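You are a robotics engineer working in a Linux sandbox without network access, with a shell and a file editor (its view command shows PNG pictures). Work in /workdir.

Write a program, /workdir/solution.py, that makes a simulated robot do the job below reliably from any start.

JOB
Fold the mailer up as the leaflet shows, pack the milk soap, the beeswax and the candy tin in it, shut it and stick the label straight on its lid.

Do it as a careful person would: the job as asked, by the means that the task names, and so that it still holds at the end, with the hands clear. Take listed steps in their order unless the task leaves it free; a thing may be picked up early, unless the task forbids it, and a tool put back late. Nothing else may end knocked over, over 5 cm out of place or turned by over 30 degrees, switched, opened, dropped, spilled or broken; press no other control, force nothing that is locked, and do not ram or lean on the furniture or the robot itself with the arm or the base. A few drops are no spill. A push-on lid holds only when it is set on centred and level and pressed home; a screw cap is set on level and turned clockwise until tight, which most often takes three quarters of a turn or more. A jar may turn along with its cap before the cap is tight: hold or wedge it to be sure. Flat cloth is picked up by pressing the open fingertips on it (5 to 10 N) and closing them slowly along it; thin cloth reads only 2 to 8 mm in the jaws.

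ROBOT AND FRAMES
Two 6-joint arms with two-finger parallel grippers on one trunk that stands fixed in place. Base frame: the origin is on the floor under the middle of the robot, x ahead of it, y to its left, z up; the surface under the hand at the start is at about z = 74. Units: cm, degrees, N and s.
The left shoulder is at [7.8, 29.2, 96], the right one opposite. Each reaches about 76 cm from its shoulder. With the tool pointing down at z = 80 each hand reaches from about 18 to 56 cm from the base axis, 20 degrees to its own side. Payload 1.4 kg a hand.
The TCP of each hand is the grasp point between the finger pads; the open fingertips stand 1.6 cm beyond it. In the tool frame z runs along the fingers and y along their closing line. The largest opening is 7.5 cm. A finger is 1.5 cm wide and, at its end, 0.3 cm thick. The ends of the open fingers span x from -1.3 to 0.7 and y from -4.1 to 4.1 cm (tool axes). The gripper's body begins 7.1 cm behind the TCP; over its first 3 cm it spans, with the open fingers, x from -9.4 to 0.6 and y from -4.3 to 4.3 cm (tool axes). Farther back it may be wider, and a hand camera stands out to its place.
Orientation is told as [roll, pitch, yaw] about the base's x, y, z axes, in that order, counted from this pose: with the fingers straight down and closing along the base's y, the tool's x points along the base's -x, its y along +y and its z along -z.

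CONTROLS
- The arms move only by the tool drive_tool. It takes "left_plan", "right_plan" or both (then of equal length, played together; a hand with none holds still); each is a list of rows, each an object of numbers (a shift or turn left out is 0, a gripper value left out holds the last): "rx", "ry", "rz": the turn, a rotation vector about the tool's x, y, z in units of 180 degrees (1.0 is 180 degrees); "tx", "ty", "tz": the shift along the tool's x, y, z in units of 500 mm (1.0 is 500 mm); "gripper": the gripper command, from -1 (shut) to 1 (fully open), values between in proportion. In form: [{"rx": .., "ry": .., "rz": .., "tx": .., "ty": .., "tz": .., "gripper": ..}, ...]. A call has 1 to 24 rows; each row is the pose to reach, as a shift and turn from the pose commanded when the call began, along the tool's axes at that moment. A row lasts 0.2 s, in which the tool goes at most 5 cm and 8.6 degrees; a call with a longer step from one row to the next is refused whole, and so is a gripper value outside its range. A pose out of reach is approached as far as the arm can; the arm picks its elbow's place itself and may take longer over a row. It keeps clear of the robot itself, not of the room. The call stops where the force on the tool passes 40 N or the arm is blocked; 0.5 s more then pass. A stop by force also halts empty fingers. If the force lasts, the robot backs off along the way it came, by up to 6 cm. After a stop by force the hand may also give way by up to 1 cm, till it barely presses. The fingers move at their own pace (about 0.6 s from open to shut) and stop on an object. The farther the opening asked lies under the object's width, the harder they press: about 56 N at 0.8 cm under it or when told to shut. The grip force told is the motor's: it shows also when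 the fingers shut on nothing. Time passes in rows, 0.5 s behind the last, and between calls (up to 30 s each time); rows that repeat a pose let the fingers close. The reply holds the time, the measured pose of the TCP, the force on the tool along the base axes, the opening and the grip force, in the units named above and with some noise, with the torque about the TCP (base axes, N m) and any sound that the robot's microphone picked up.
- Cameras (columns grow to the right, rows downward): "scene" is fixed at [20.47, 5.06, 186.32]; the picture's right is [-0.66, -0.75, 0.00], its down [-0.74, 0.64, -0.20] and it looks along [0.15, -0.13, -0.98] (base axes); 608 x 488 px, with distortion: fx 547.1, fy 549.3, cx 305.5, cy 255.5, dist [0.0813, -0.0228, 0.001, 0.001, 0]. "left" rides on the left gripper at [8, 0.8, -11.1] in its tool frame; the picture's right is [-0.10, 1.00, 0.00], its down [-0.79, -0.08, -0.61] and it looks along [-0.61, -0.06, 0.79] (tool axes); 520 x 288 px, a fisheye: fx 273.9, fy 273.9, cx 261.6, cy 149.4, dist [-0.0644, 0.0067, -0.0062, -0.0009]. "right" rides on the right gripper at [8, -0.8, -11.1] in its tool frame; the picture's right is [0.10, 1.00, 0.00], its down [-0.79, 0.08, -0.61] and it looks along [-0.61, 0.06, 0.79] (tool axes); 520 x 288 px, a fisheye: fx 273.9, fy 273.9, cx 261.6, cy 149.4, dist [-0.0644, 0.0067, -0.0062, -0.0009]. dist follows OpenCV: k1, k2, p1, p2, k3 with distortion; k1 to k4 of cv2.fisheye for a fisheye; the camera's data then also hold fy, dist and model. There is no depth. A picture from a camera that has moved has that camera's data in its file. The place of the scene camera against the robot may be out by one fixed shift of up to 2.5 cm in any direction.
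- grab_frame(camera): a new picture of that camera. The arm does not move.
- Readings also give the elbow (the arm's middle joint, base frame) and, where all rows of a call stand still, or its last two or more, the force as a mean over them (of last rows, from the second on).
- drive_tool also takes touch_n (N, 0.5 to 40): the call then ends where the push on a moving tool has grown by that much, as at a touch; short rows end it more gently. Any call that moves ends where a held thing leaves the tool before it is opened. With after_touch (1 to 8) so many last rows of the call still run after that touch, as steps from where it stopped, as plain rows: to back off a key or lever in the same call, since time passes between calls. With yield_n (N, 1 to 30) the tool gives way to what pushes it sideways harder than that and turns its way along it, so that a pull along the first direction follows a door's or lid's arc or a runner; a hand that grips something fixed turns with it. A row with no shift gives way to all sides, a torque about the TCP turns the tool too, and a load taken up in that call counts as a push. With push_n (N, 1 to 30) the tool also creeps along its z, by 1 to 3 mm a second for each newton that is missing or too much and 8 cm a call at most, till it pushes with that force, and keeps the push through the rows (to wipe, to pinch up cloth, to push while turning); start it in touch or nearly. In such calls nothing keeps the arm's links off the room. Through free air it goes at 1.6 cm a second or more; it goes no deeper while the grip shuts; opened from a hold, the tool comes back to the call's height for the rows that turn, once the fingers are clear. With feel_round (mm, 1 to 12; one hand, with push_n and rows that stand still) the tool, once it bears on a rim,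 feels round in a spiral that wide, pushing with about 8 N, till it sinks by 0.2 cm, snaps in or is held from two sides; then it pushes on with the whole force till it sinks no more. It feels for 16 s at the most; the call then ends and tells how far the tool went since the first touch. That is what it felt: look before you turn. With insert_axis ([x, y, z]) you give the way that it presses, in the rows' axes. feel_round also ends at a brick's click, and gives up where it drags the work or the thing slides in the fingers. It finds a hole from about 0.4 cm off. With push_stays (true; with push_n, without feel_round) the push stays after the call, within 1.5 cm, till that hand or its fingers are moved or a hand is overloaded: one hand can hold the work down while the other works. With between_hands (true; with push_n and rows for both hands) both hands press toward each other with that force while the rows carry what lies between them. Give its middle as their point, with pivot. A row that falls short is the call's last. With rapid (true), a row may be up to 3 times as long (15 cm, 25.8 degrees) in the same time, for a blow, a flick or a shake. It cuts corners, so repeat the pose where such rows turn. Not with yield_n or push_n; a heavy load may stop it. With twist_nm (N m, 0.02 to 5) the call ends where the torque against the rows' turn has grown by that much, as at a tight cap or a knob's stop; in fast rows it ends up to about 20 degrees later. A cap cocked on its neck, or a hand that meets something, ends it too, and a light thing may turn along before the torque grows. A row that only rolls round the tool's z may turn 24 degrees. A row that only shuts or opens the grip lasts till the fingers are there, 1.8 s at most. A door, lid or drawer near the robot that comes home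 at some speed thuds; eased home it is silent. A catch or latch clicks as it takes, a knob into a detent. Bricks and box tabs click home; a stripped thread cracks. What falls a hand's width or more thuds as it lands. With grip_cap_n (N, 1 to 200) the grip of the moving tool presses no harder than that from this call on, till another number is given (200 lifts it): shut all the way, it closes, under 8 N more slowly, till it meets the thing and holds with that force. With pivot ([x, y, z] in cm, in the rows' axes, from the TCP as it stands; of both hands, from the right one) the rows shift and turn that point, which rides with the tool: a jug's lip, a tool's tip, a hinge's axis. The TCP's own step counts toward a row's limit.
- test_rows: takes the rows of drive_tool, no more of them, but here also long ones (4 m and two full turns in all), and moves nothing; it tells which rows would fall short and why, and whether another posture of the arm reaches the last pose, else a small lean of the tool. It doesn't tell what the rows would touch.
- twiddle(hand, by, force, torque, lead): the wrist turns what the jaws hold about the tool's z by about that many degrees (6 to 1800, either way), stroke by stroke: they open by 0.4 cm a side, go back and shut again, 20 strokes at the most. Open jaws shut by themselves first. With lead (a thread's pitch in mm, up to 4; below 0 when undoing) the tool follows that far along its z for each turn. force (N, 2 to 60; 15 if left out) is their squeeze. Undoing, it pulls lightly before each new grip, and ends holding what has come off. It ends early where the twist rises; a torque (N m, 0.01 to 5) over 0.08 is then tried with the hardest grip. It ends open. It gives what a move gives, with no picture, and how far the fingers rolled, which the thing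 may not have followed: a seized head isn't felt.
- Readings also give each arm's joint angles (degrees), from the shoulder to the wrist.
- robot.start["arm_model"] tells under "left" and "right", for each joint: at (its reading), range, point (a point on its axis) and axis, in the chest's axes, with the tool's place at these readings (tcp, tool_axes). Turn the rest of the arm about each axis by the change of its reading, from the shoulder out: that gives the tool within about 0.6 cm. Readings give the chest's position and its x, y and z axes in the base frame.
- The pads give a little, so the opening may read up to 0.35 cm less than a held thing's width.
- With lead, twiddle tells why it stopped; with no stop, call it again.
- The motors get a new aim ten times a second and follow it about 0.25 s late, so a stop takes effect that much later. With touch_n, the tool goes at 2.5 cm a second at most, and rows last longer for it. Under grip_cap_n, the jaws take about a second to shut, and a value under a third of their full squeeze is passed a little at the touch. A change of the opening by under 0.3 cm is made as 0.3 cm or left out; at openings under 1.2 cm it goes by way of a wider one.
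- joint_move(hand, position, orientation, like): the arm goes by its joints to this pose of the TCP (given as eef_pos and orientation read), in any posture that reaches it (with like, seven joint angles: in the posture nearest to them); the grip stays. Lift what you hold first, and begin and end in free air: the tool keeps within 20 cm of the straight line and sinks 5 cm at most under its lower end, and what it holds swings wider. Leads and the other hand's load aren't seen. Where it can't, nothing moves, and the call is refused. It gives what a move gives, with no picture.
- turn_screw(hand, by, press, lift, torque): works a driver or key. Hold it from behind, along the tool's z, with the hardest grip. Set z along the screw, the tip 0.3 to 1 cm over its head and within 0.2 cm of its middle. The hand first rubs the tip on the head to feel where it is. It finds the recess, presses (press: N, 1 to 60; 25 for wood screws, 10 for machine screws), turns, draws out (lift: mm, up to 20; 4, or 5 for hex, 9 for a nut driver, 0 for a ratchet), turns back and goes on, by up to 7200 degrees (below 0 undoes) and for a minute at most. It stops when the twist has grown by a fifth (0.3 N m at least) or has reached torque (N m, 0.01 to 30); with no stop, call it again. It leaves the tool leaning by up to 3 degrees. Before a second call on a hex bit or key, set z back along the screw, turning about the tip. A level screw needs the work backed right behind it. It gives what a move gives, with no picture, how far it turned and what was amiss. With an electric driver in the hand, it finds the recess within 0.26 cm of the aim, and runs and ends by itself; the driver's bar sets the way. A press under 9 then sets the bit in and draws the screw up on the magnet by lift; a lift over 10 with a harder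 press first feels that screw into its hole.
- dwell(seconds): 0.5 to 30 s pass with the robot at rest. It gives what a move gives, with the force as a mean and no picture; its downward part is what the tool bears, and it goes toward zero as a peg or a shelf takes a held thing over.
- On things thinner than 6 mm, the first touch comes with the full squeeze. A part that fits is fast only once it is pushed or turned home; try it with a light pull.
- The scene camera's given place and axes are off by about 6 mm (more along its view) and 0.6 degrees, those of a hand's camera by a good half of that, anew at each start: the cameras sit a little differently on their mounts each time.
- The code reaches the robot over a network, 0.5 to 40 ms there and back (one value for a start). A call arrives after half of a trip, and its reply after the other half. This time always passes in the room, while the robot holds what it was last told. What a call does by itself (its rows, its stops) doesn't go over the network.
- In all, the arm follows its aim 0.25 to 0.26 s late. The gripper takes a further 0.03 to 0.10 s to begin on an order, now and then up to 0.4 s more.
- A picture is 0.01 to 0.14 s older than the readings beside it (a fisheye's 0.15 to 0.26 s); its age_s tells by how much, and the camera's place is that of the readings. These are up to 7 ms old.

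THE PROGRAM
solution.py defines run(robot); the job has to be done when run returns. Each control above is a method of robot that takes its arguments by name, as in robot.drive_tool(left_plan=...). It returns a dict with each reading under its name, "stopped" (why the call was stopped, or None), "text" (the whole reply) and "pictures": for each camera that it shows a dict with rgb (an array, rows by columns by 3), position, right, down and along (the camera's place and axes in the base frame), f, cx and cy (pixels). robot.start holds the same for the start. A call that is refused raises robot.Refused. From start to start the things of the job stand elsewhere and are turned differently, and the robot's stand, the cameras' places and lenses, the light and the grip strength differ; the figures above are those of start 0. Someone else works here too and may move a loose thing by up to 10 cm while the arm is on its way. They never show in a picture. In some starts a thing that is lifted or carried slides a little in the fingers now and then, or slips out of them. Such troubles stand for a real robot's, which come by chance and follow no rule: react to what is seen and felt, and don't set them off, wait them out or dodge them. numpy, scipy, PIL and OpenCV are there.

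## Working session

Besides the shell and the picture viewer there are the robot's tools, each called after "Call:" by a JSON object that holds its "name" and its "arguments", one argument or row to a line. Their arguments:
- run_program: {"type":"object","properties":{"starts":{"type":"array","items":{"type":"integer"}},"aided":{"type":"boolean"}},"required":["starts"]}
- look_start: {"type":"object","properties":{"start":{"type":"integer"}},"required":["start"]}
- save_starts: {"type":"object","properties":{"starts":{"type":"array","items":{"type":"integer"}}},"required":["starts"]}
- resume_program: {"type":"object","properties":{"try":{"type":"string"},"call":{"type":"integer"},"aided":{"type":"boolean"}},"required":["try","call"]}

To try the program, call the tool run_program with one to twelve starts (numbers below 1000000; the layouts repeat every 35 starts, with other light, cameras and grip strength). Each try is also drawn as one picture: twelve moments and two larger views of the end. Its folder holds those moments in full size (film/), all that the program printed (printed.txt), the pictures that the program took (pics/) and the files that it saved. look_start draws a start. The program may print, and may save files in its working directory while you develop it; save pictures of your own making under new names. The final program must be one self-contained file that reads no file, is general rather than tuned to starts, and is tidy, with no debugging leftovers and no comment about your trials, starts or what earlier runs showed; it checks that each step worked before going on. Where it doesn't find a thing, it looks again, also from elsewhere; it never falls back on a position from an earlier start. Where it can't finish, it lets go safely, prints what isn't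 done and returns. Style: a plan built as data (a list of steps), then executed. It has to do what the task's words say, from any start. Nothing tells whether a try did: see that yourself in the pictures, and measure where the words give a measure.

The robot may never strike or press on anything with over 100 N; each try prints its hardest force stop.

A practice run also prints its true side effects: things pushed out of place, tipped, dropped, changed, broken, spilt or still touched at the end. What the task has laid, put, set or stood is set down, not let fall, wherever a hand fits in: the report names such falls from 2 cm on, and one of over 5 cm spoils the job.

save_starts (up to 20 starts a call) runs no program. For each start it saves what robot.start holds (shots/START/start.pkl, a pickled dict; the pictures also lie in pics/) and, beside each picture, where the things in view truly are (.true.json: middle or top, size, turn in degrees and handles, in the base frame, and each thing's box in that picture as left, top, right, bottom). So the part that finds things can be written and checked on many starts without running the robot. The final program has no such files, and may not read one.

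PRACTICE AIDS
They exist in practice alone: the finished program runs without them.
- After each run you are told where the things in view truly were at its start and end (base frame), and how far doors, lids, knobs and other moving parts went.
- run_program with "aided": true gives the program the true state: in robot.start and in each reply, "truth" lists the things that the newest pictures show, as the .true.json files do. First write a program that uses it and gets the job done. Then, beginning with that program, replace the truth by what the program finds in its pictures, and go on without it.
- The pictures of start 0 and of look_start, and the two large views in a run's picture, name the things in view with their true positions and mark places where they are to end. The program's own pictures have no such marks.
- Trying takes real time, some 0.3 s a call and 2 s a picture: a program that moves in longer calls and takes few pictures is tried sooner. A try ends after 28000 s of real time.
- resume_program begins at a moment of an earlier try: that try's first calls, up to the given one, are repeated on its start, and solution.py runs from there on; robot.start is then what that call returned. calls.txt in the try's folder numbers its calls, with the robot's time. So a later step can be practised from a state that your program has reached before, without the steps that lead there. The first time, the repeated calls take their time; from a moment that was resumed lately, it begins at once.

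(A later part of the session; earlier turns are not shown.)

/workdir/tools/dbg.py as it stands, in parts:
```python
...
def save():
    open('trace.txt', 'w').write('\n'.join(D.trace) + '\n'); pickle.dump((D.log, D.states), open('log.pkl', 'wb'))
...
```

View /workdir/runs/066_start261/film.png

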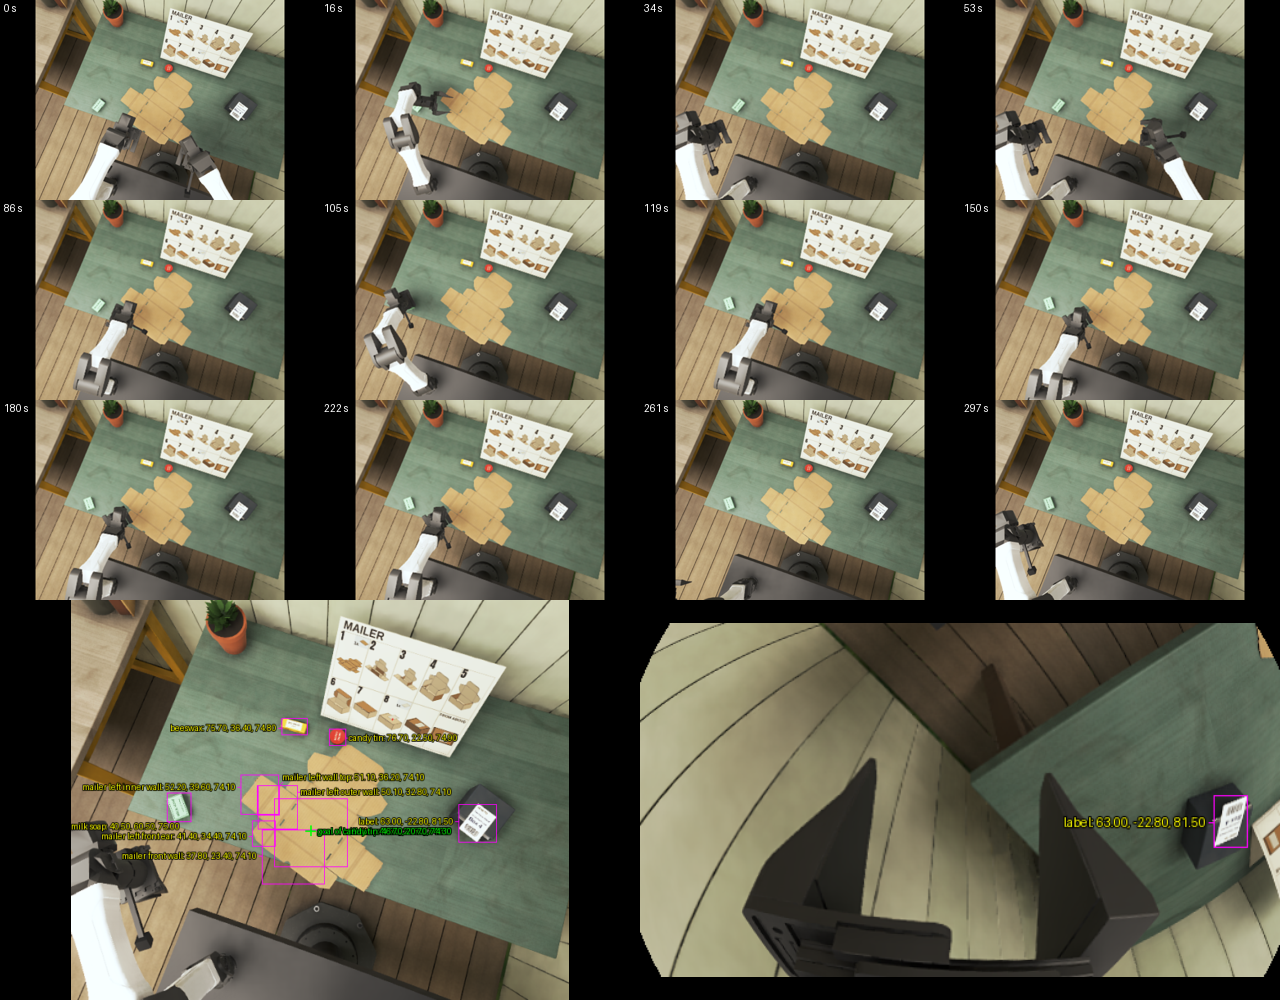

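View /workdir/runs/066_start260/film.png

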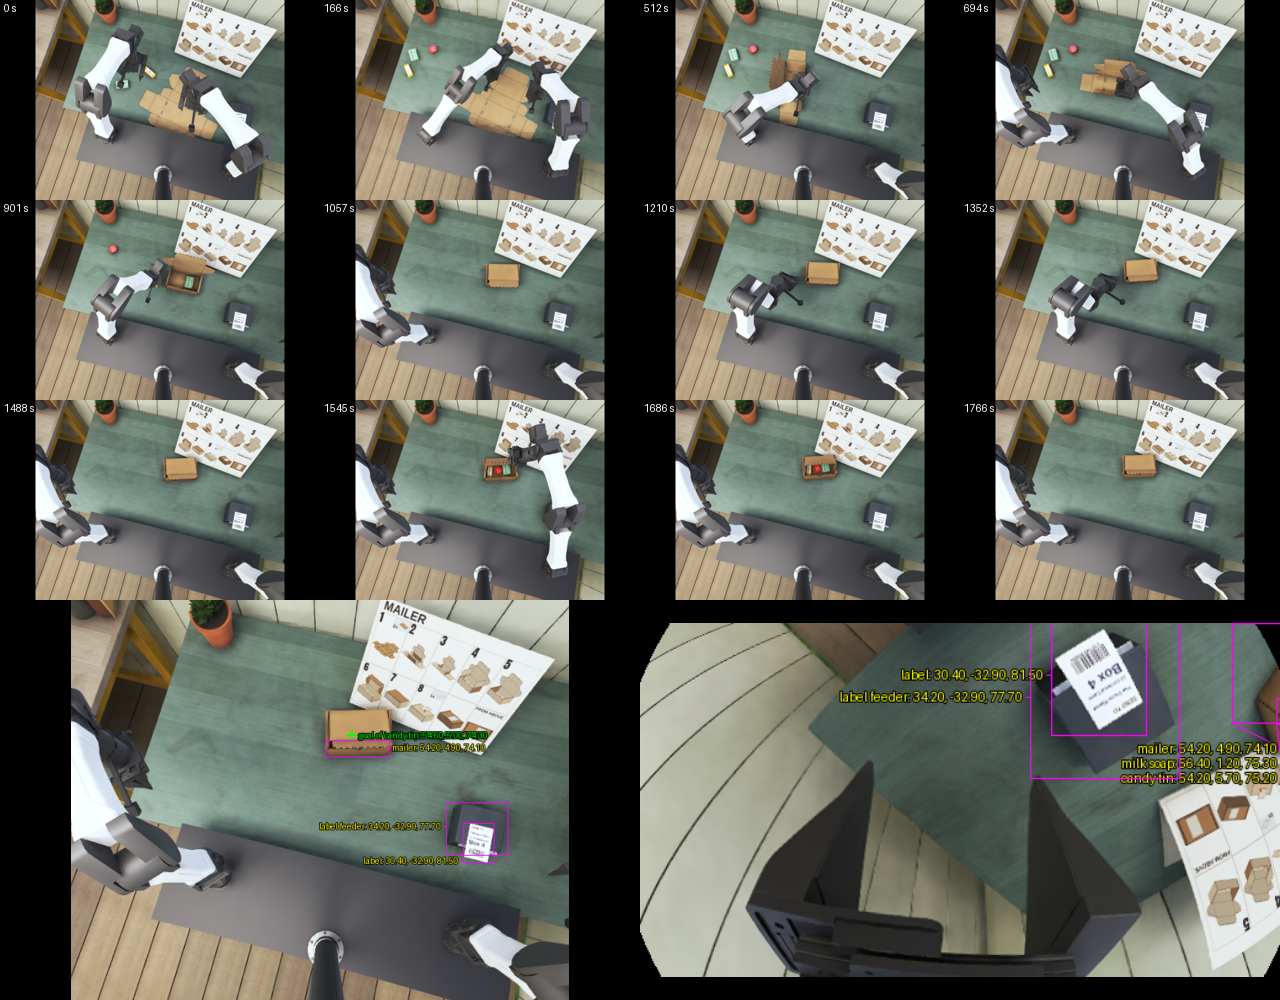

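```bash
cd /workdir; cat runs/066_start261/calls.txt | sed -n 40,100p | cut -c1-200; ls src; grep -n "is not where it was" -n src/*.py
```

```text
40 92.2 s drive_tool
41 93.3 s dwell
42 93.3 s grab_frame
43 94.4 s drive_tool
44 95.7 s drive_tool
45 99.9 s drive_tool
46 101.2 s drive_tool
47 103.4 s drive_tool
48 105.2 s drive_tool
49 107.5 s drive_tool
50 108.4 s drive_tool
51 112.5 s drive_tool
52 112.5 s grab_frame
53 116.7 s drive_tool
54 117.8 s dwell
55 117.8 s grab_frame
56 119.2 s drive_tool
57 120.7 s drive_tool
58 124.0 s drive_tool
59 124.8 s drive_tool
60 125.5 s joint_move
61 126.2 s joint_move
62 128.9 s drive_tool
63 128.9 s grab_frame
64 150.4 s drive_tool
65 151.5 s dwell
66 151.5 s grab_frame
67 152.9 s drive_tool
68 154.4 s drive_tool
69 156.7 s drive_tool
70 157.4 s drive_tool
71 158.2 s joint_move
72 158.9 s joint_move
73 160.7 s drive_tool
74 160.7 s grab_frame
75 179.9 s drive_tool
76 181.0 s dwell
77 181.0 s grab_frame
78 182.0 s drive_tool
79 183.4 s drive_tool
80 188.6 s drive_tool
81 190.1 s dwell
82 191.7 s drive_tool
83 193.2 s drive_tool
84 196.0 s drive_tool
85 196.8 s drive_tool
86 197.5 s joint_move
87 198.2 s joint_move
88 200.9 s drive_tool
89 201.0 s grab_frame
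90 221.7 s drive_tool
91 222.8 s dwell
92 222.8 s grab_frame
93 224.2 s drive_tool
94 225.7 s drive_tool
95 227.9 s drive_tool
96 228.7 s drive_tool
97 229.4 s joint_move
98 230.1 s joint_move
99 231.9 s drive_tool
100 231.9 s grab_frame
10_base.py
20_arm.py
30_mailer.py
40_scripts.py
50_planner.py
60_vision.py
70_robot.py
80_job.py
src/80_job.py:133:        """Find the mailer and its loose creases anew; if it is not where it was, search for it."""
src/80_job.py:376:            raise Trouble(f'the {name} is not where it was')
```

```bash
cd /workdir; python3 - <<'E'
from PIL import Image
d='runs/066_start261/pics/'
names=['045_scene','066_scene','079_scene','049_left','053_left','069_left','083_left']
W=Image.new('RGB',(1824,488+2*288))
for i,n in enumerate(names[:3]): W.paste(Image.open(d+n+'.png'),(608*i,0))
for i,n in enumerate(names[3:]): W.paste(Image.open(d+n+'.png'),(520*(i%2),488+288*(i//2)))
W.save('/tmp/m261.png')
E
```

```text
(no output)
```

View /tmp/m261.png

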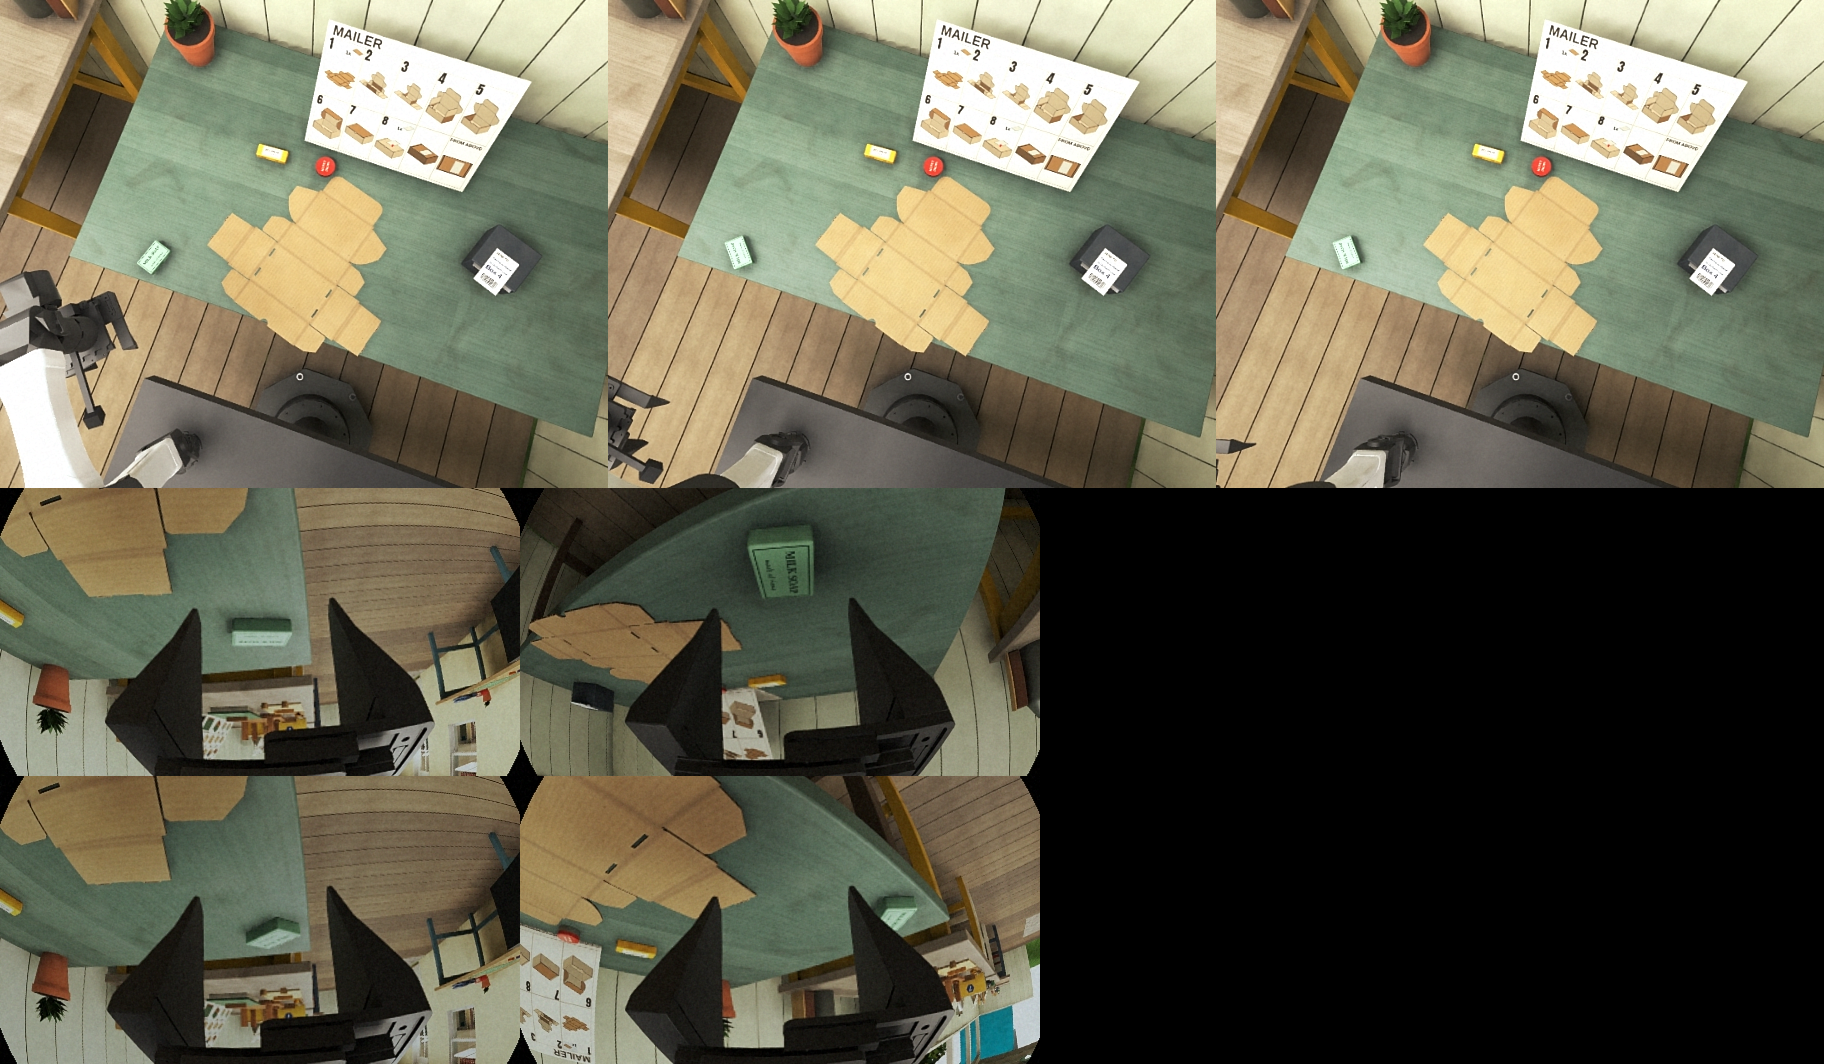

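```bash
cd /workdir; grep -n "def " src/60_vision.py; sed -n 95,200p src/80_job.py; sed -n 340,420p src/80_job.py
```

```text
14:def ramp(value, zero, one):
18:def mailer_shape(site, angles):
25:def camera_pose(data):
34:    def __init__(self, data, position, axes):
50:    def table_tone(self, tones):
64:    def card_richness(self):
70:    def project(self, points):
86:    def at_pixels(image, pixels, outside=0.0):
90:    def sample(self, image, points, outside=0.0):
93:    def margin(self, points):
98:    def mask(self, polygons):
104:    def keep_to_table(self, room):
110:    def silhouette(self, shape):
113:    def overlap(self, shape):
116:    def edges(self, shape, reach):
143:def align(pictures, shape_of, prior, reaches, start=None):
150:        def misses(x):
160:def locate_mailer(pictures, site, angles, free=()):
163:    def state(x):
167:    def score(x):
171:    def swept(x):
179:    def climbed(x, shift, bend, levels=3):
182:    def aligned(x):
196:def search_mailer(picture, site, angles):
204:def resect(picture, site, prior):
209:    def shape_of(x):
218:def seat_scene_camera(picture, site):
228:def best_placement(evidence, outlines, bearings, margin=0.0):
246:def find_blank(picture):
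251:def find_table(picture, room):
260:def find_leaflet(picture, room, blank):
277:def footprint(length, width):
284:def fit_face(picture, evidence, outline, heights, site):
289:    def score(site):
296:def item_colour(picture, name, table_light=-np.inf):
305:def find_item(picture, name, where):
332:def shows_in_box(picture, name, site):
338:def find_label(picture, where):
355:def feeder_has_moved(picture, label):
362:def fit_label(picture, site, axes, middle):
369:    def plainness(change):
383:def sight_of_blank(data, pose, q, room):
395:def calibrate(arm, sights):
399:    def misses(error):
            try:
                action(hand)
            except MISHAPS as trouble:
                print(f'Backing off the {hand} hand: {trouble}')

    def unload(self, hand):
        if hand == 'left' and self.carried in ITEMS:
            holding, self.carried = held(ITEMS[self.carried]), None
            self.rig.call('dwell', seconds=1)
            if self.rig.opening(hand) > holding.least:
                goal = pushing(self.rig.aimed[hand], ZERO)
                lowered = shifted(goal, UP * (TABLE + 0.9 - goal.point[2]))
                self.rig.move(move(hand, lowered, step=0.8, touch_n=20))

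    def draw_back(self, hand):
        goal = pushing(self.rig.aimed[hand], ZERO)
        if goal.point[2] < TABLE + 22 and not (hand == 'right' and self.carried == 'label'):
            opened = goal._replace(width=min(self.rig.opening(hand) + 1.2, 7.5))
            self.rig.move(move(hand, goal, opened, hold=2))
            self.rig.move(move(hand, shifted(opened, UP - 6 * goal.axes[:, 2]), step=1.5))

    # ------------------------------------------------------------ looking

    def picture(self, camera):
        data, pose, _ = self.rig.frame(camera)
        picture = Picture(data, *pose)
        picture.keep_to_table(self.room)
        return picture

    def side_view(self, hand, zenith, height, aside=0):
        """A picture that a hand takes from its own side, of a point over or beside the mailer."""
        aim = frame(self.room.site)[1] + [0, SIGN[hand] * aside, height]
        self.travel(hand, overlook(self.room, hand, aim, -90 * SIGN[hand], zenith, 36))
        picture = self.picture(hand)
        self.park(hand)
        return picture

    def look(self, *pictures):
        """Find the mailer and its loose creases anew; if it is not where it was, search for it."""
        room, pictures = self.room, list(pictures or [self.picture('scene')])
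        if self.holder and self.holder.hand in self.in_the_way:
            pictures.append(self.side_view(OTHER[self.holder.hand], 25, height=7, aside=6))
        found = locate_mailer(pictures, room.site, room.angles, self.loose)
        if found[2] > 0.08:
            site = search_mailer(pictures[0], room.site, room.angles)
            found = min(found, locate_mailer(pictures, site, room.angles, self.loose),
                        key=lambda state: state[2])
        if found[2] > 0.25:
            raise Trouble('the mailer does not look as it should')
        room.place_mailer(*found[:2])

    def glance(self):
        """Someone may have moved the mailer while the arm was on its way."""
        picture = self.picture('scene')
        site, _, doubt = locate_mailer([picture], self.room.site, self.room.angles)
        if max(norm((site - self.room.site) / NUDGE), doubt / 0.25) > 1 + self.tries / 2:
            raise Trouble('the mailer has moved')
        return picture

    def sighted(self, picture, name, around=None):
        """A thing's site in a picture, sought on all the table or only around a place."""
        room, steepness = self.room, unit(picture.position - GRID)[..., 2]
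        x, y = GRID[..., 0] - room.near, GRID[..., 1]
        where = (x > 0) & (x < 50) & (y > room.right + 3) & (y < room.left - 3)
        where &= room.off_leaflet(GRID) > 1
        if around is None:
            where &= steepness > 0.45
        else:
            where &= (steepness > 0.25) & (norm(GRID[..., :2] - around[:2]) < 16)
        if name == 'label':
            return find_label(picture, where)
        return find_item(picture, name, where & (norm(GRID[..., :2] - room.site[:2]) > 9))

    def find(self, name, picture):
        """A thing's site from the scene camera's picture, or else from a hand's camera."""
        room, hand = self.room, 'right' if name == 'label' else 'left'
        aims = [room.items[name]] if name in room.items else []
        aims += [(room.near + x, SIGN[hand] * y) for x, y in product((12, 34, 23), (46, 28, 10))]
        site = self.sighted(picture, name)
        for aim in aims:
            if site is None:
                self.travel(hand, overlook(room, hand, [*aim[:2], TABLE]))
                site = self.sighted(self.picture(hand), name)
        if site is None:
            raise Trouble(f'the {name} is nowhere to be seen')
        return site

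    def in_box(self, name, picture):
        """A wall may hide an item from the scene camera; then a hand's camera looks in."""
        room = self.room
        if not shows_in_box(picture, name, room.site) and self.sighted(picture, name) is None:
            self.travel('left', overlook(room, 'left', frame(room.site)[1]))
            picture = self.picture('left')
        return shows_in_box(picture, name, room.site)

    def take_stock(self):
        """Find the mailer and the items anew, on the table or in the box."""
        if 'lid' in self.loose:
            self.look_at_lid()
        else:
            self.park('left', STOWED + 20 * (self.tries % 2))
            picture = self.picture('scene')
            self.look(picture)
            if len(self.clicked) == 2 and not self.closing:
                self.packed = [name for name in ITEMS if self.in_box(name, picture)]
            self.room.items = {name: self.find(name, picture)
            raise Trouble(f'the {hand} wall did not click')
        self.room.place_mailer(self.room.site, {**self.room.angles, **side_folded(hand)})
        self.clicked.append(hand)
        self.rig.heard = ''

    # ------------------------------------------------------------ the items

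    def clear_way(self, rows, sites, tracks):
        """Move the items that lie where the mailer or the hands will pass, or behind the mailer."""
        room = self.room
        for hand in HANDS:
            goals = stack([row[hand] for row in rows if hand in row])
            tracks = [*tracks, (hand, placed_goal(sites[-1], goals))]
        card = at_site(sites, surface_points(room.angles, 3.0)).reshape(-1, 3)
        behind = GRID[::4, ::4][GRID[::4, ::4, 1] < sites[-1][1] + 14]
        busy = KDTree(np.r_[trodden(room, tracks), card[card[:, 2] < TABLE + 3], behind][:, :2])

        def helps(name):
            now = busy.query(room.items[name][:2])[0]
            if now >= ITEMS[name].length / 2 + 1.5:
                return False
            return now + 2 < busy.query(choose_parking(room, name, 30, busy, self.overview)[:2])[0]

        for _ in range(len(room.items) + 2):
            names = list(filter(helps, room.items))
            if names:
                self.hold(None)
                easiest = min(names, key=lambda name: not choose_grip(room, name, ANY_LEAN))
                self.relocate(easiest, busy)

    def take(self, name, site, lean, follow=True):
        """Pick up an item, checking its place from just above it and following it if need be."""
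        item = ITEMS[name]
        self.play([Travel('left', item_grip(item, lean, 8))], site)
        seen = self.sighted(self.picture('left'), name, site)
        if seen is None and self.tries % 3 < 2:
            raise Trouble(f'the {name} is not where it was')
        change = site_change(site, site if seen is None else seen)
        change[2] *= item.length != item.width
        if norm(change / [3, 3, 25]) > 1:
            self.room.items[name] = seen
            grip = follow and choose_grip(self.room, name, [lean])
            if not grip:
                raise Trouble(f'the {name} has moved')
            return self.take(name, *grip, follow=False)
        self.carried = name
        del self.room.items[name]
        self.play(pick_up(item, lean, min(15 + 5 * self.tries, 30)), site + change)

    def relocate(self, name, busy):
        """Put an item where it is out of the way and easy to take; a far one is drawn nearer."""
        room = self.room
        grip = choose_grip(room, name, ANY_LEAN)
        if grip:
            parking = choose_parking(room, name, grip[1], busy, self.overview)
            self.take(name, *grip)
            self.play(set_down(ITEMS[name], grip[1]), parking)
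            self.carried, room.items[name] = None, parking
        else:
            site, script = choose_rake(room, name)
            self.play(script, site)
        self.take_stock()

    def pack(self, name):
        room = self.room
        if name in self.packed:
            return
        self.hold(None)
        self.rest()
        for _ in range(3):
            grip = choose_grip(room, name, BOX_LEANS)
            if grip:
                break
            self.relocate(name, room.surroundings())
        else:
            raise Trouble(f'the {name} is out of reach')
        self.take(name, *grip)
        self.play(put_in(ITEMS[name], grip[1]), room.site)
        self.carried = None
        self.take_stock()
        if name not in self.packed:
```

```bash
cd /workdir; cat tools/lib.py; ls tools dev | head -120
```

```text
import pickle,glob,json,sys,time,os
for _f in sorted(glob.glob('/workdir/src/[0-9]*.py')): exec(compile(open(_f).read(),_f,'exec'))
np.set_printoptions(precision=2,suppress=True,linewidth=200)
EDGE=dict(enumerate([20.5,15,26.5,30,18,15.5,20.5,19.5,25.5,15.5,17.5,20.5,29,21,19,15.5,34.5,16,19.5,30.5,25,30,25.5,20.5,28.5,14.5,35.5,19.5,18.5,31,30,29.5,29.5,14,25]))
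RIGHT=dict(enumerate([-70,-70,-57,-66,-65,-60,-62,-66,-61,-72,-60,-66,-54,-56,-65,-63,-55,-62,-57,-61,-57,-71,-62,-60,-75,-72,-65,-60,-63,-76,-76,-75,-58,-55,-60]))
def truth(s):
    T={}
    for c in ['scene','left','right']:
        for t in json.load(open(f'/workdir/shots/{s}/pics/000_{c}.true.json'))['things']: T[t['name']]=t
    return T
def start(s): return pickle.load(open(f'/workdir/shots/{s}/start.pkl','rb'))
def tsite(t,d=90): return np.array([*t['centre'][:2],wrap(t['yaw']+d)])
def troom(s):
    r=Room(); d=start(s)['pictures']['scene']; P=Picture(d,*camera_pose(d)); find_table(P,r); find_leaflet(P,r,tsite(truth(s)['mailer'])); r.label=tsite(truth(s)['label']); return r
def reading(L,h):
    axes=Rotation.from_euler('xyz',L[h+'_orientation'],degrees=True).as_matrix()@LEVEL; return np.array(L[h+'_eef_pos'])+1.6*axes[:,2],axes
def seat(arm,h,s):
    S=start(s); tip,axes=reading(S,h); p,R=camera_pose(S['pictures'][h]); arm.seat,arm.seat_axes=(p-tip)@axes,axes.T@R
ERR=np.array([1,1.3,1.3,2.8,1,2.8,.8,.4,.4,.3,.6,.4,.2,.4,.3,.2,.1])
def randerr(r,seed):
    g=np.random.default_rng(seed)
    for h in HANDS: r.arms[h].error=g.normal(size=17)*ERR*(1 if h=='right' else .6); r.arms[h].error[10]-=.5
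    return r
def scene(s):
    d=start(s)['pictures']['scene']; P=Picture(d,*camera_pose(d)); r=Room(); find_table(P,r); P.keep_to_table(r)
    site,pose,n=seat_scene_camera(P,find_blank(P)[0]); P=Picture(d,*pose); find_table(P,r); find_leaflet(P,r,site); P.keep_to_table(r); T=tsite(truth(s)['mailer'])
    def tog(t):
        p=(np.r_[t[:2],74]-frame(T)[1])@frame(T)[0]; return np.r_[at_site(site,p[None])[0,:2],t[2]+wrap(site[2]-T[2])]
    return P,r,site,tog
def load(run):
    log,states=pickle.load(open(f'/workdir/runs/{run}/log.pkl','rb')); return log,{k:pickle.loads(v) for k,v in states.items()}
def room_of(S):
    r=Room(); vars(r).update(S['room'])
    if r.site is not None: r.place_mailer(r.site,r.angles)
    for h,a in r.arms.items(): a.error,a.seat,a.seat_axes=S['arms'][h]
    return r
def picture_of(run,e,pose=None):
    from PIL import Image
    n,cam,d=e['pic']; d=dict(d,rgb=np.array(Image.open(f'/workdir/runs/{run}/pics/{n:03d}_{cam}.png').convert('RGB')))
    return Picture(d,*(pose or e.get('pose') or e['state']['rig']['scene_pose']))
def ghull(r,h,g): a=r.arms[h]; return a.hull(a.posture(a.joints(g)[0]),g.width)
def pic_path(run,call):
    calls=[int(l.split()[0]) for l in open(f'/workdir/runs/{run}/calls.txt') if 'grab_frame' in l]
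    files=sorted((f for f in glob.glob(f'/workdir/runs/{run}/pics/*.png') if '/000_' not in f),key=lambda f:int(os.path.basename(f).split('_')[0]))
    return files[calls.index(call)-len(calls)]
def picture_of(run,e,pose=None):
    from PIL import Image
    n,cam,d=e['pic']; d=dict(d,rgb=np.array(Image.open(pic_path(run,n)).convert('RGB')))
    return Picture(d,*(pose or e.get('pose') or e['state']['rig']['scene_pose']))
dev:
cal2.pkl
cal27.pkl
cal28.pkl
calfit.py
calfit2.py
calfit3.py
calfit4.py
cam.py
caps.npy
card.py
chk.py
col.pkl
colchk.py
colfit.py
colfit2.py
colfit3.py
colfit4.py
colfit5.py
dry.py
dry.txt
e1.py
e10.py
e11.py
e12.py
e13.py
e14.py
e15.py
e16.py
e17.py
e18.py
e19.py
e2.py
e20.py
e21.py
e22.py
e23.py
e24.py
e25.py
e26.py
e27.py
e28.py
e3.py
e4.py
e5.py
e6.py
e7.py
e8.py
e9.py
exp_peel.py
exp_probe.py
flat.py
geo.py
geom.py
kfit.py
kin.py
lay.py
leaf.png
lib0.py
lib1.py
lib2.py
lib3.py
log.pkl
m0.jpg
m1.jpg
m2.jpg
mk.sh
mont.py
ops.py
ops2.py
ops3.py
ops4.py
ops5.py
ortho.png
ortho.py
probe.py
prof.py
s28.py
sol045.py
solution_065.py
src_052
src_053
src_059
src_062
src_063
src_064
src_065
summ.py
t1.py
t2.py
t3.py
t4.py
t5.py
t6.py
t7.py
v.jpg
v2.jpg
viz.py

tools:
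build.py
clr.py
dbg.py
drag.py
dry.py
ed.py
evalfind.py
evlook.py
kintest.py
lib.py
looks.py
map.py
meet.py
peel.py
pics.py
showlook.py
sites.py
turn.py
tv.py
why.py
```

```bash
cd /workdir; sed -n 1,112p src/60_vision.py; sed -n 225,336p src/60_vision.py; cat tools/evalfind.py; nproc
```

```text
# ---------------------------------------------------------------- seeing

CELL = 0.5
GRID = np.stack(np.meshgrid(np.arange(10, 100, CELL), np.arange(-80, 80, CELL), [TABLE],
                            indexing='ij'), -1)[:, :, 0]
MID_TABLE = GRID[30:130:3, 60:-60:3]
Shape = namedtuple('Shape', 'points tangents normals')
RIMS = [trace_outline(panel.outline, 0.8) for panel in PANELS.values()]
RIM_POINTS, RIM_TANGENTS, RIM_CORNERS = map(np.concatenate, zip(*RIMS))
RIM_PANEL = np.repeat(np.arange(len(RIMS)), [len(rim[0]) for rim in RIMS])
RIM_SPLITS = np.flatnonzero(np.diff(RIM_PANEL)) + 1


def ramp(value, zero, one):
    return np.clip((value - zero) / (one - zero), 0, 1)


def mailer_shape(site, angles):
    placed, (turn, origin) = fold_panels(angles), frame(site)
    axes, shifts = map(np.array, zip(*[placed[name] for name in PANELS]))
    axes, shifts = (turn @ axes)[RIM_PANEL], (shifts @ turn.T + origin)[RIM_PANEL]
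    return Shape(apply(axes, RIM_POINTS) + shifts, apply(axes, RIM_TANGENTS), axes[..., 2])


def camera_pose(data):
    axes = np.stack([data['right'], data['down'], data['along']], -1)
    return np.array(data['position'], float), Rotation.from_matrix(axes).as_matrix()


class Picture:
    """A picture with its camera's pose. Colours are log ratios against the table's green, so
    that the light and the camera's cast drop out: `red` and `blue` to green, and `light`."""

    def __init__(self, data, position, axes):
        self.lens, self.position, self.axes = data, position, axes
        rgb = cv2.GaussianBlur(data['rgb'].astype(np.float32), (0, 0), 0.8) + 4
        red, green, blue = np.moveaxis(np.log(rgb), -1, 0)
        tones = np.stack([red - green, blue - green, green], -1)
        table = self.table_tone(tones)
        self.red, self.blue, self.light = np.moveaxis(tones - table, -1, 0)
        self.warmth = rgb[..., 0] - np.exp(table[0] - table[1] + 0.28) * rgb[..., 2]
        lit, grey = ramp(self.light, -1.3, -0.9), ramp(self.red + self.blue, 0.12, 0.2)
        richness = self.card_richness()
        brown, yellow = (self.red - self.blue) / richness, -self.blue / richness
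        self.green = lit * (1 - grey) * ramp(self.red, 0.16, 0.1) * ramp(self.blue, -0.26, -0.18)
        self.white = grey * ramp(self.light, 0.08, 0.2) * ramp(self.blue, -0.13, -0.07)
        self.card = lit * ramp(brown, 0.28, 0.38) * ramp(yellow, 0.04, 0.1)
        self.evidence = self.card - self.green - 0.3 * self.white

    def table_tone(self, tones):
        for places in (MID_TABLE, GRID[10:140:2, 20:-20:2]):
            seen = self.sample(tones, places, np.nan).reshape(-1, 3)
            seen = seen[(seen[:, 0] < 0) & (seen[:, 2] > 3.2)]
            if len(seen) > 50:
                break
        if len(seen) < 20:
            raise Trouble('the table is not in view')
        tone = np.median(seen[seen[:, 0] <= np.percentile(seen[:, 0], 60)], 0)
        for _ in range(4):
            near = norm((seen - tone) / [0.08, 0.08, 0.5])
            tone = np.median(seen[near <= max(1.2, near.min())], 0)
        return tone

    def card_richness(self):
        """Strong light bleaches the card: the share of its full colour that is left."""
        lit_card = (self.blue < -0.04) & (self.light > 0.1)
        brown = self.sample((self.red - self.blue) * lit_card, MID_TABLE) / 0.5
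        return np.clip(np.median(np.r_[brown[brown > 0.4], np.ones(15)]), 0.6, 1)

    def project(self, points):
        x, y, z = np.moveaxis((points - self.position) @ self.axes, -1, 0)
        lens, k = self.lens, self.lens['dist']
        if lens['model'] == 'fisheye':
            radius = np.hypot(x, y) + 1e-9
            angle = np.arctan2(radius, z)
            scale = angle / radius * np.polyval([*k[3::-1], 1], np.minimum(angle, 1.25) ** 2)
            u, v = x * scale, y * scale
        else:
            x, y = x / z, y / z
            r2 = np.minimum(x * x + y * y, 1)
            scale = np.polyval([k[4], k[1], k[0], 1], r2) + 2 * (k[2] * y + k[3] * x)
            u, v = x * scale + k[3] * r2, y * scale + k[2] * r2
        return np.stack([lens['f'] * u + lens['cx'], lens['fy'] * v + lens['cy']], -1)

    @staticmethod
    def at_pixels(image, pixels, outside=0.0):
        return cv2.remap(image.astype(np.float32, copy=False), pixels.astype(np.float32), None,
                         cv2.INTER_LINEAR, borderValue=[outside] * 4)

    def sample(self, image, points, outside=0.0):
        return self.at_pixels(image, self.project(points), outside)

    def margin(self, points):
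        """How many pixels inside the picture's border the points lie."""
        pixels = self.project(points)
        return np.minimum(pixels, self.red.shape[::-1] - pixels).min(-1)

    def mask(self, polygons):
        mask = np.zeros(self.red.shape, np.uint8)
        for pixels in polygons:
            cv2.fillPoly(mask, [np.round(pixels * 16).astype(np.int32)], 1, shift=4)
        return mask

    def keep_to_table(self, room):
        """The floor has the colour of card, so what lies beyond the table's rim says nothing."""
        rim = trace_outline([(room.near + 0.5, room.right), (110, room.right), (110, room.left),
                             (room.near + 0.5, room.left)], 3.0)[0] + TABLE * UP
        self.evidence *= self.mask([self.project(rim)])

    def silhouette(self, shape):
        return self.mask(np.split(self.project(shape.points), RIM_SPLITS))

    return site, (position, back @ picture.axes), agreeing


def best_placement(evidence, outlines, bearings, margin=0.0):
    """The site at which outlines cover the most evidence, given on the grid, and its mean there
    less that in a margin round them."""
    size = int((max(norm(np.array(outline)).max() for outline in outlines) + margin) / CELL) + 2
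    best = -np.inf, None
    for angle in bearings:
        inside = np.zeros((2 * size + 1,) * 2, np.float32)
        for outline in outlines:
            cells = np.array(outline) @ rot(angle * UP)[:2, :2].T / CELL + size
            cv2.fillPoly(inside, [np.round(cells[:, ::-1] * 16).astype(np.int32)], 1, shift=4)
        around = cv2.dilate(inside, None, iterations=int(margin / CELL)) - inside
        stencil = inside / inside.sum() - around / max(around.sum(), 1)
        scores = cv2.filter2D(evidence, -1, stencil, borderType=cv2.BORDER_CONSTANT)
        cell = np.unravel_index(scores.argmax(), scores.shape)
        best = max(best, (scores[cell], (*GRID[cell][:2], angle)), key=lambda pair: pair[0])
    return np.array(best[1]), best[0]


def find_blank(picture):
    outlines = [panel.outline for panel in PANELS.values()]
    return best_placement(picture.sample(picture.evidence, GRID), outlines, range(-180, 180, 5))


def find_table(picture, room):
    green = ndimage.binary_opening(picture.sample(picture.green, GRID) > 0.5, np.ones((3, 3)))
    rows, columns = (np.flatnonzero(green.sum(axis) * CELL > 8) for axis in (1, 0))
    if not (len(rows) and len(columns)):
        raise Trouble('the table is not in view')
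    room.near, (right, room.left) = GRID[rows[0], 0, 0], GRID[0, columns[[0, -1]], 1]
    room.right = min(right, -60.0)   # this end may be out of the picture; the hand searches there


def find_leaflet(picture, room, blank):
    """The leaflet is the largest pale patch at the back of the table; fit a line to its foot.
    Seen from one side, the patch is drawn out toward the other."""
    covered = cv2.dilate(picture.silhouette(mailer_shape(blank, FLAT)), None, iterations=4)
    pale = picture.sample((1 - picture.green) * (picture.light > 0) * (1 - covered), GRID) > 0.5
    pale &= (abs(GRID[..., 0] - room.near - 49) < 11) & (abs(GRID[..., 1]) < 45)
    patches, count = ndimage.label(ndimage.binary_opening(pale, np.ones((2, 5))))
    if count:
        patch = patches == 1 + np.bincount(patches.ravel())[1:].argmax()
        x, y = np.where(patch, GRID[..., 0], np.inf).min(0), GRID[0, :, 1]
        x, y = x[x < x.min() + 8] - CELL / 2, y[x < x.min() + 8]
        line = fit(lambda k: np.median(x) + k[0] + k[1] * (y - y.mean()) - x, [5, 1], 0.4)[0]
        aslant = np.clip((picture.position[1] - y.mean()) / 70, -1, 1)
        middle = y.mean() + aslant * max(np.ptp(y) - LEAFLET_WIDTH, 0) / 2
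        room.leaflet = np.array([np.median(x) + line[0], middle, line[1]])


def footprint(length, width):
    """The outline of a thing that is round where length and width are the same."""
    if length == width:
        return heading(np.arange(0, 360, 20.0))[:, :2] * length / 2
    return np.array([(1, 1), (1, -1), (-1, -1), (-1, 1)]) * [length / 2, width / 2]


def fit_face(picture, evidence, outline, heights, site):
    """Refine a thing's site so that its outline at these heights takes in the most evidence."""
    rim = trace_outline(outline, 1.5)[0]
    points = np.concatenate([rim + height * UP for height in heights])

    def score(site):
        hull = cv2.convexHull(picture.project(at_site(site, points)).astype(np.float32))
        return np.sum(evidence, where=picture.mask([hull[:, 0]]) > 0)

    return climb(score, site, [0.8, 0.8, 8], 5)[0]


def item_colour(picture, name, table_light=-np.inf):
    red, blue, light = picture.red, picture.blue, picture.light
    if name == 'candy tin':
        return ramp(red + blue, 0.42, 0.52) * ramp(red, 0.28, 0.38) * ramp(light, -1.8, -1.4)
    if name == 'beeswax':
        return ramp(blue, -0.36, -0.46) * ramp(red + blue, 0, -0.1)
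    return picture.green * ramp(light - table_light, 0.12, 0.25)


def find_item(picture, name, where):
    """The site of an item within the cells `where` of the grid, or None. The soap is a paler
    green than the table round it; the others have their own colour round a white print."""
    item = ITEMS[name]
    top, outline = GRID + item.height * UP, footprint(item.length, item.width)
    light = picture.sample(picture.light * picture.green, top)
    background = cv2.medianBlur(np.uint8(np.clip(128 + 100 * light, 0, 255)), 35) / 100 - 1.28
    colour = picture.sample(item_colour(picture, name), top)
    printed = (1 - picture.green) * (1 - picture.card) * ramp(picture.light, -0.8, -0.5)
    if name == 'milk soap':
        colour *= ramp(light - background, 0.12, 0.25)
    else:
        framed = cv2.dilate(colour, np.ones((11, 11), np.uint8)) * picture.sample(printed, top)
        colour = np.maximum(colour, 0.7 * framed)
    bearings = [0] if item.length == item.width else range(-90, 90, 10)
    site, score = best_placement(colour * where, [outline], bearings, 1.0)
    if score < 0.35:
        return None
    cell = np.unravel_index(norm(GRID[..., :2] - site[:2]).argmin(), where.shape)
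    own = item_colour(picture, name, background[cell])
    evidence = 2 * own - np.maximum(own, picture.green + picture.card)
    if name == 'milk soap':
        return fit_face(picture, evidence, outline, [item.height], site)
    coloured_from = 1.2 if name == 'candy tin' else 0.5
    return fit_face(picture, evidence + 0.3 * printed, outline, [coloured_from, item.height], site)


def shows_in_box(picture, name, site):
    floor = np.array(list(product(np.arange(-5, 5.1, CELL), np.arange(-8, 8.1, CELL), [1.8])))
    colour = picture.sample(item_colour(picture, name), at_site(site, floor)[None])
    return colour.sum() * CELL ** 2 > 3

exec(open('/workdir/tools/lib.py').read())
from collections import defaultdict
st=defaultdict(list); bad=[]
for run in sorted(os.path.basename(p) for p in glob.glob('/workdir/runs/%s_*'%sys.argv[1])):
    if not os.path.exists(f'/workdir/runs/{run}/log.pkl'): continue
    log,_=load(run); last=None; seen=set()
    for e in log:
        if e['kind']!='sighted' or e['name'] not in e['things']: continue
        n=e['name']; T=tsite(e['things'][n],90*(n=='label')); M=tsite(e['things']['mailer']); r=room_of(e['state'])
        key=(n,e['pic'][1],tuple(T.round()))
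        if key in seen and e['pic'][1]=='scene': continue
        seen.add(key)
        if not last or last[0]!=e['pic'][0]: Pc=picture_of(run,e); Pc.keep_to_table(r); last=e['pic'][0],Pc
        j=Job.__new__(Job); j.room=r; f=j.sighted(last[1],n)
        if f is None: bad.append((run[4:],e['pic'][:2],n,'none',T.round())); continue
        d=np.r_[f[:2]-T[:2]-(r.site[:2]-M[:2]),0 if n=='candy tin' else wrap(f[2]-T[2],360 if n=='label' else 180)]
        if norm(d/[1.2,1.2,10])>1: bad.append((run[4:],e['pic'][:2],n,d.round(1),T.round()))
        else: st[n,e['pic'][1]].append(d)
for k,v in sorted(st.items()): print(k,len(v),np.mean(v,0),np.std(v,0))
u={}
for b in bad: u.setdefault((b[0],b[1][1],b[2],str(b[3])=="none"),[]).append(b)
for v in list(u.values())[:25]: print(len(v),*v[0])
2
```

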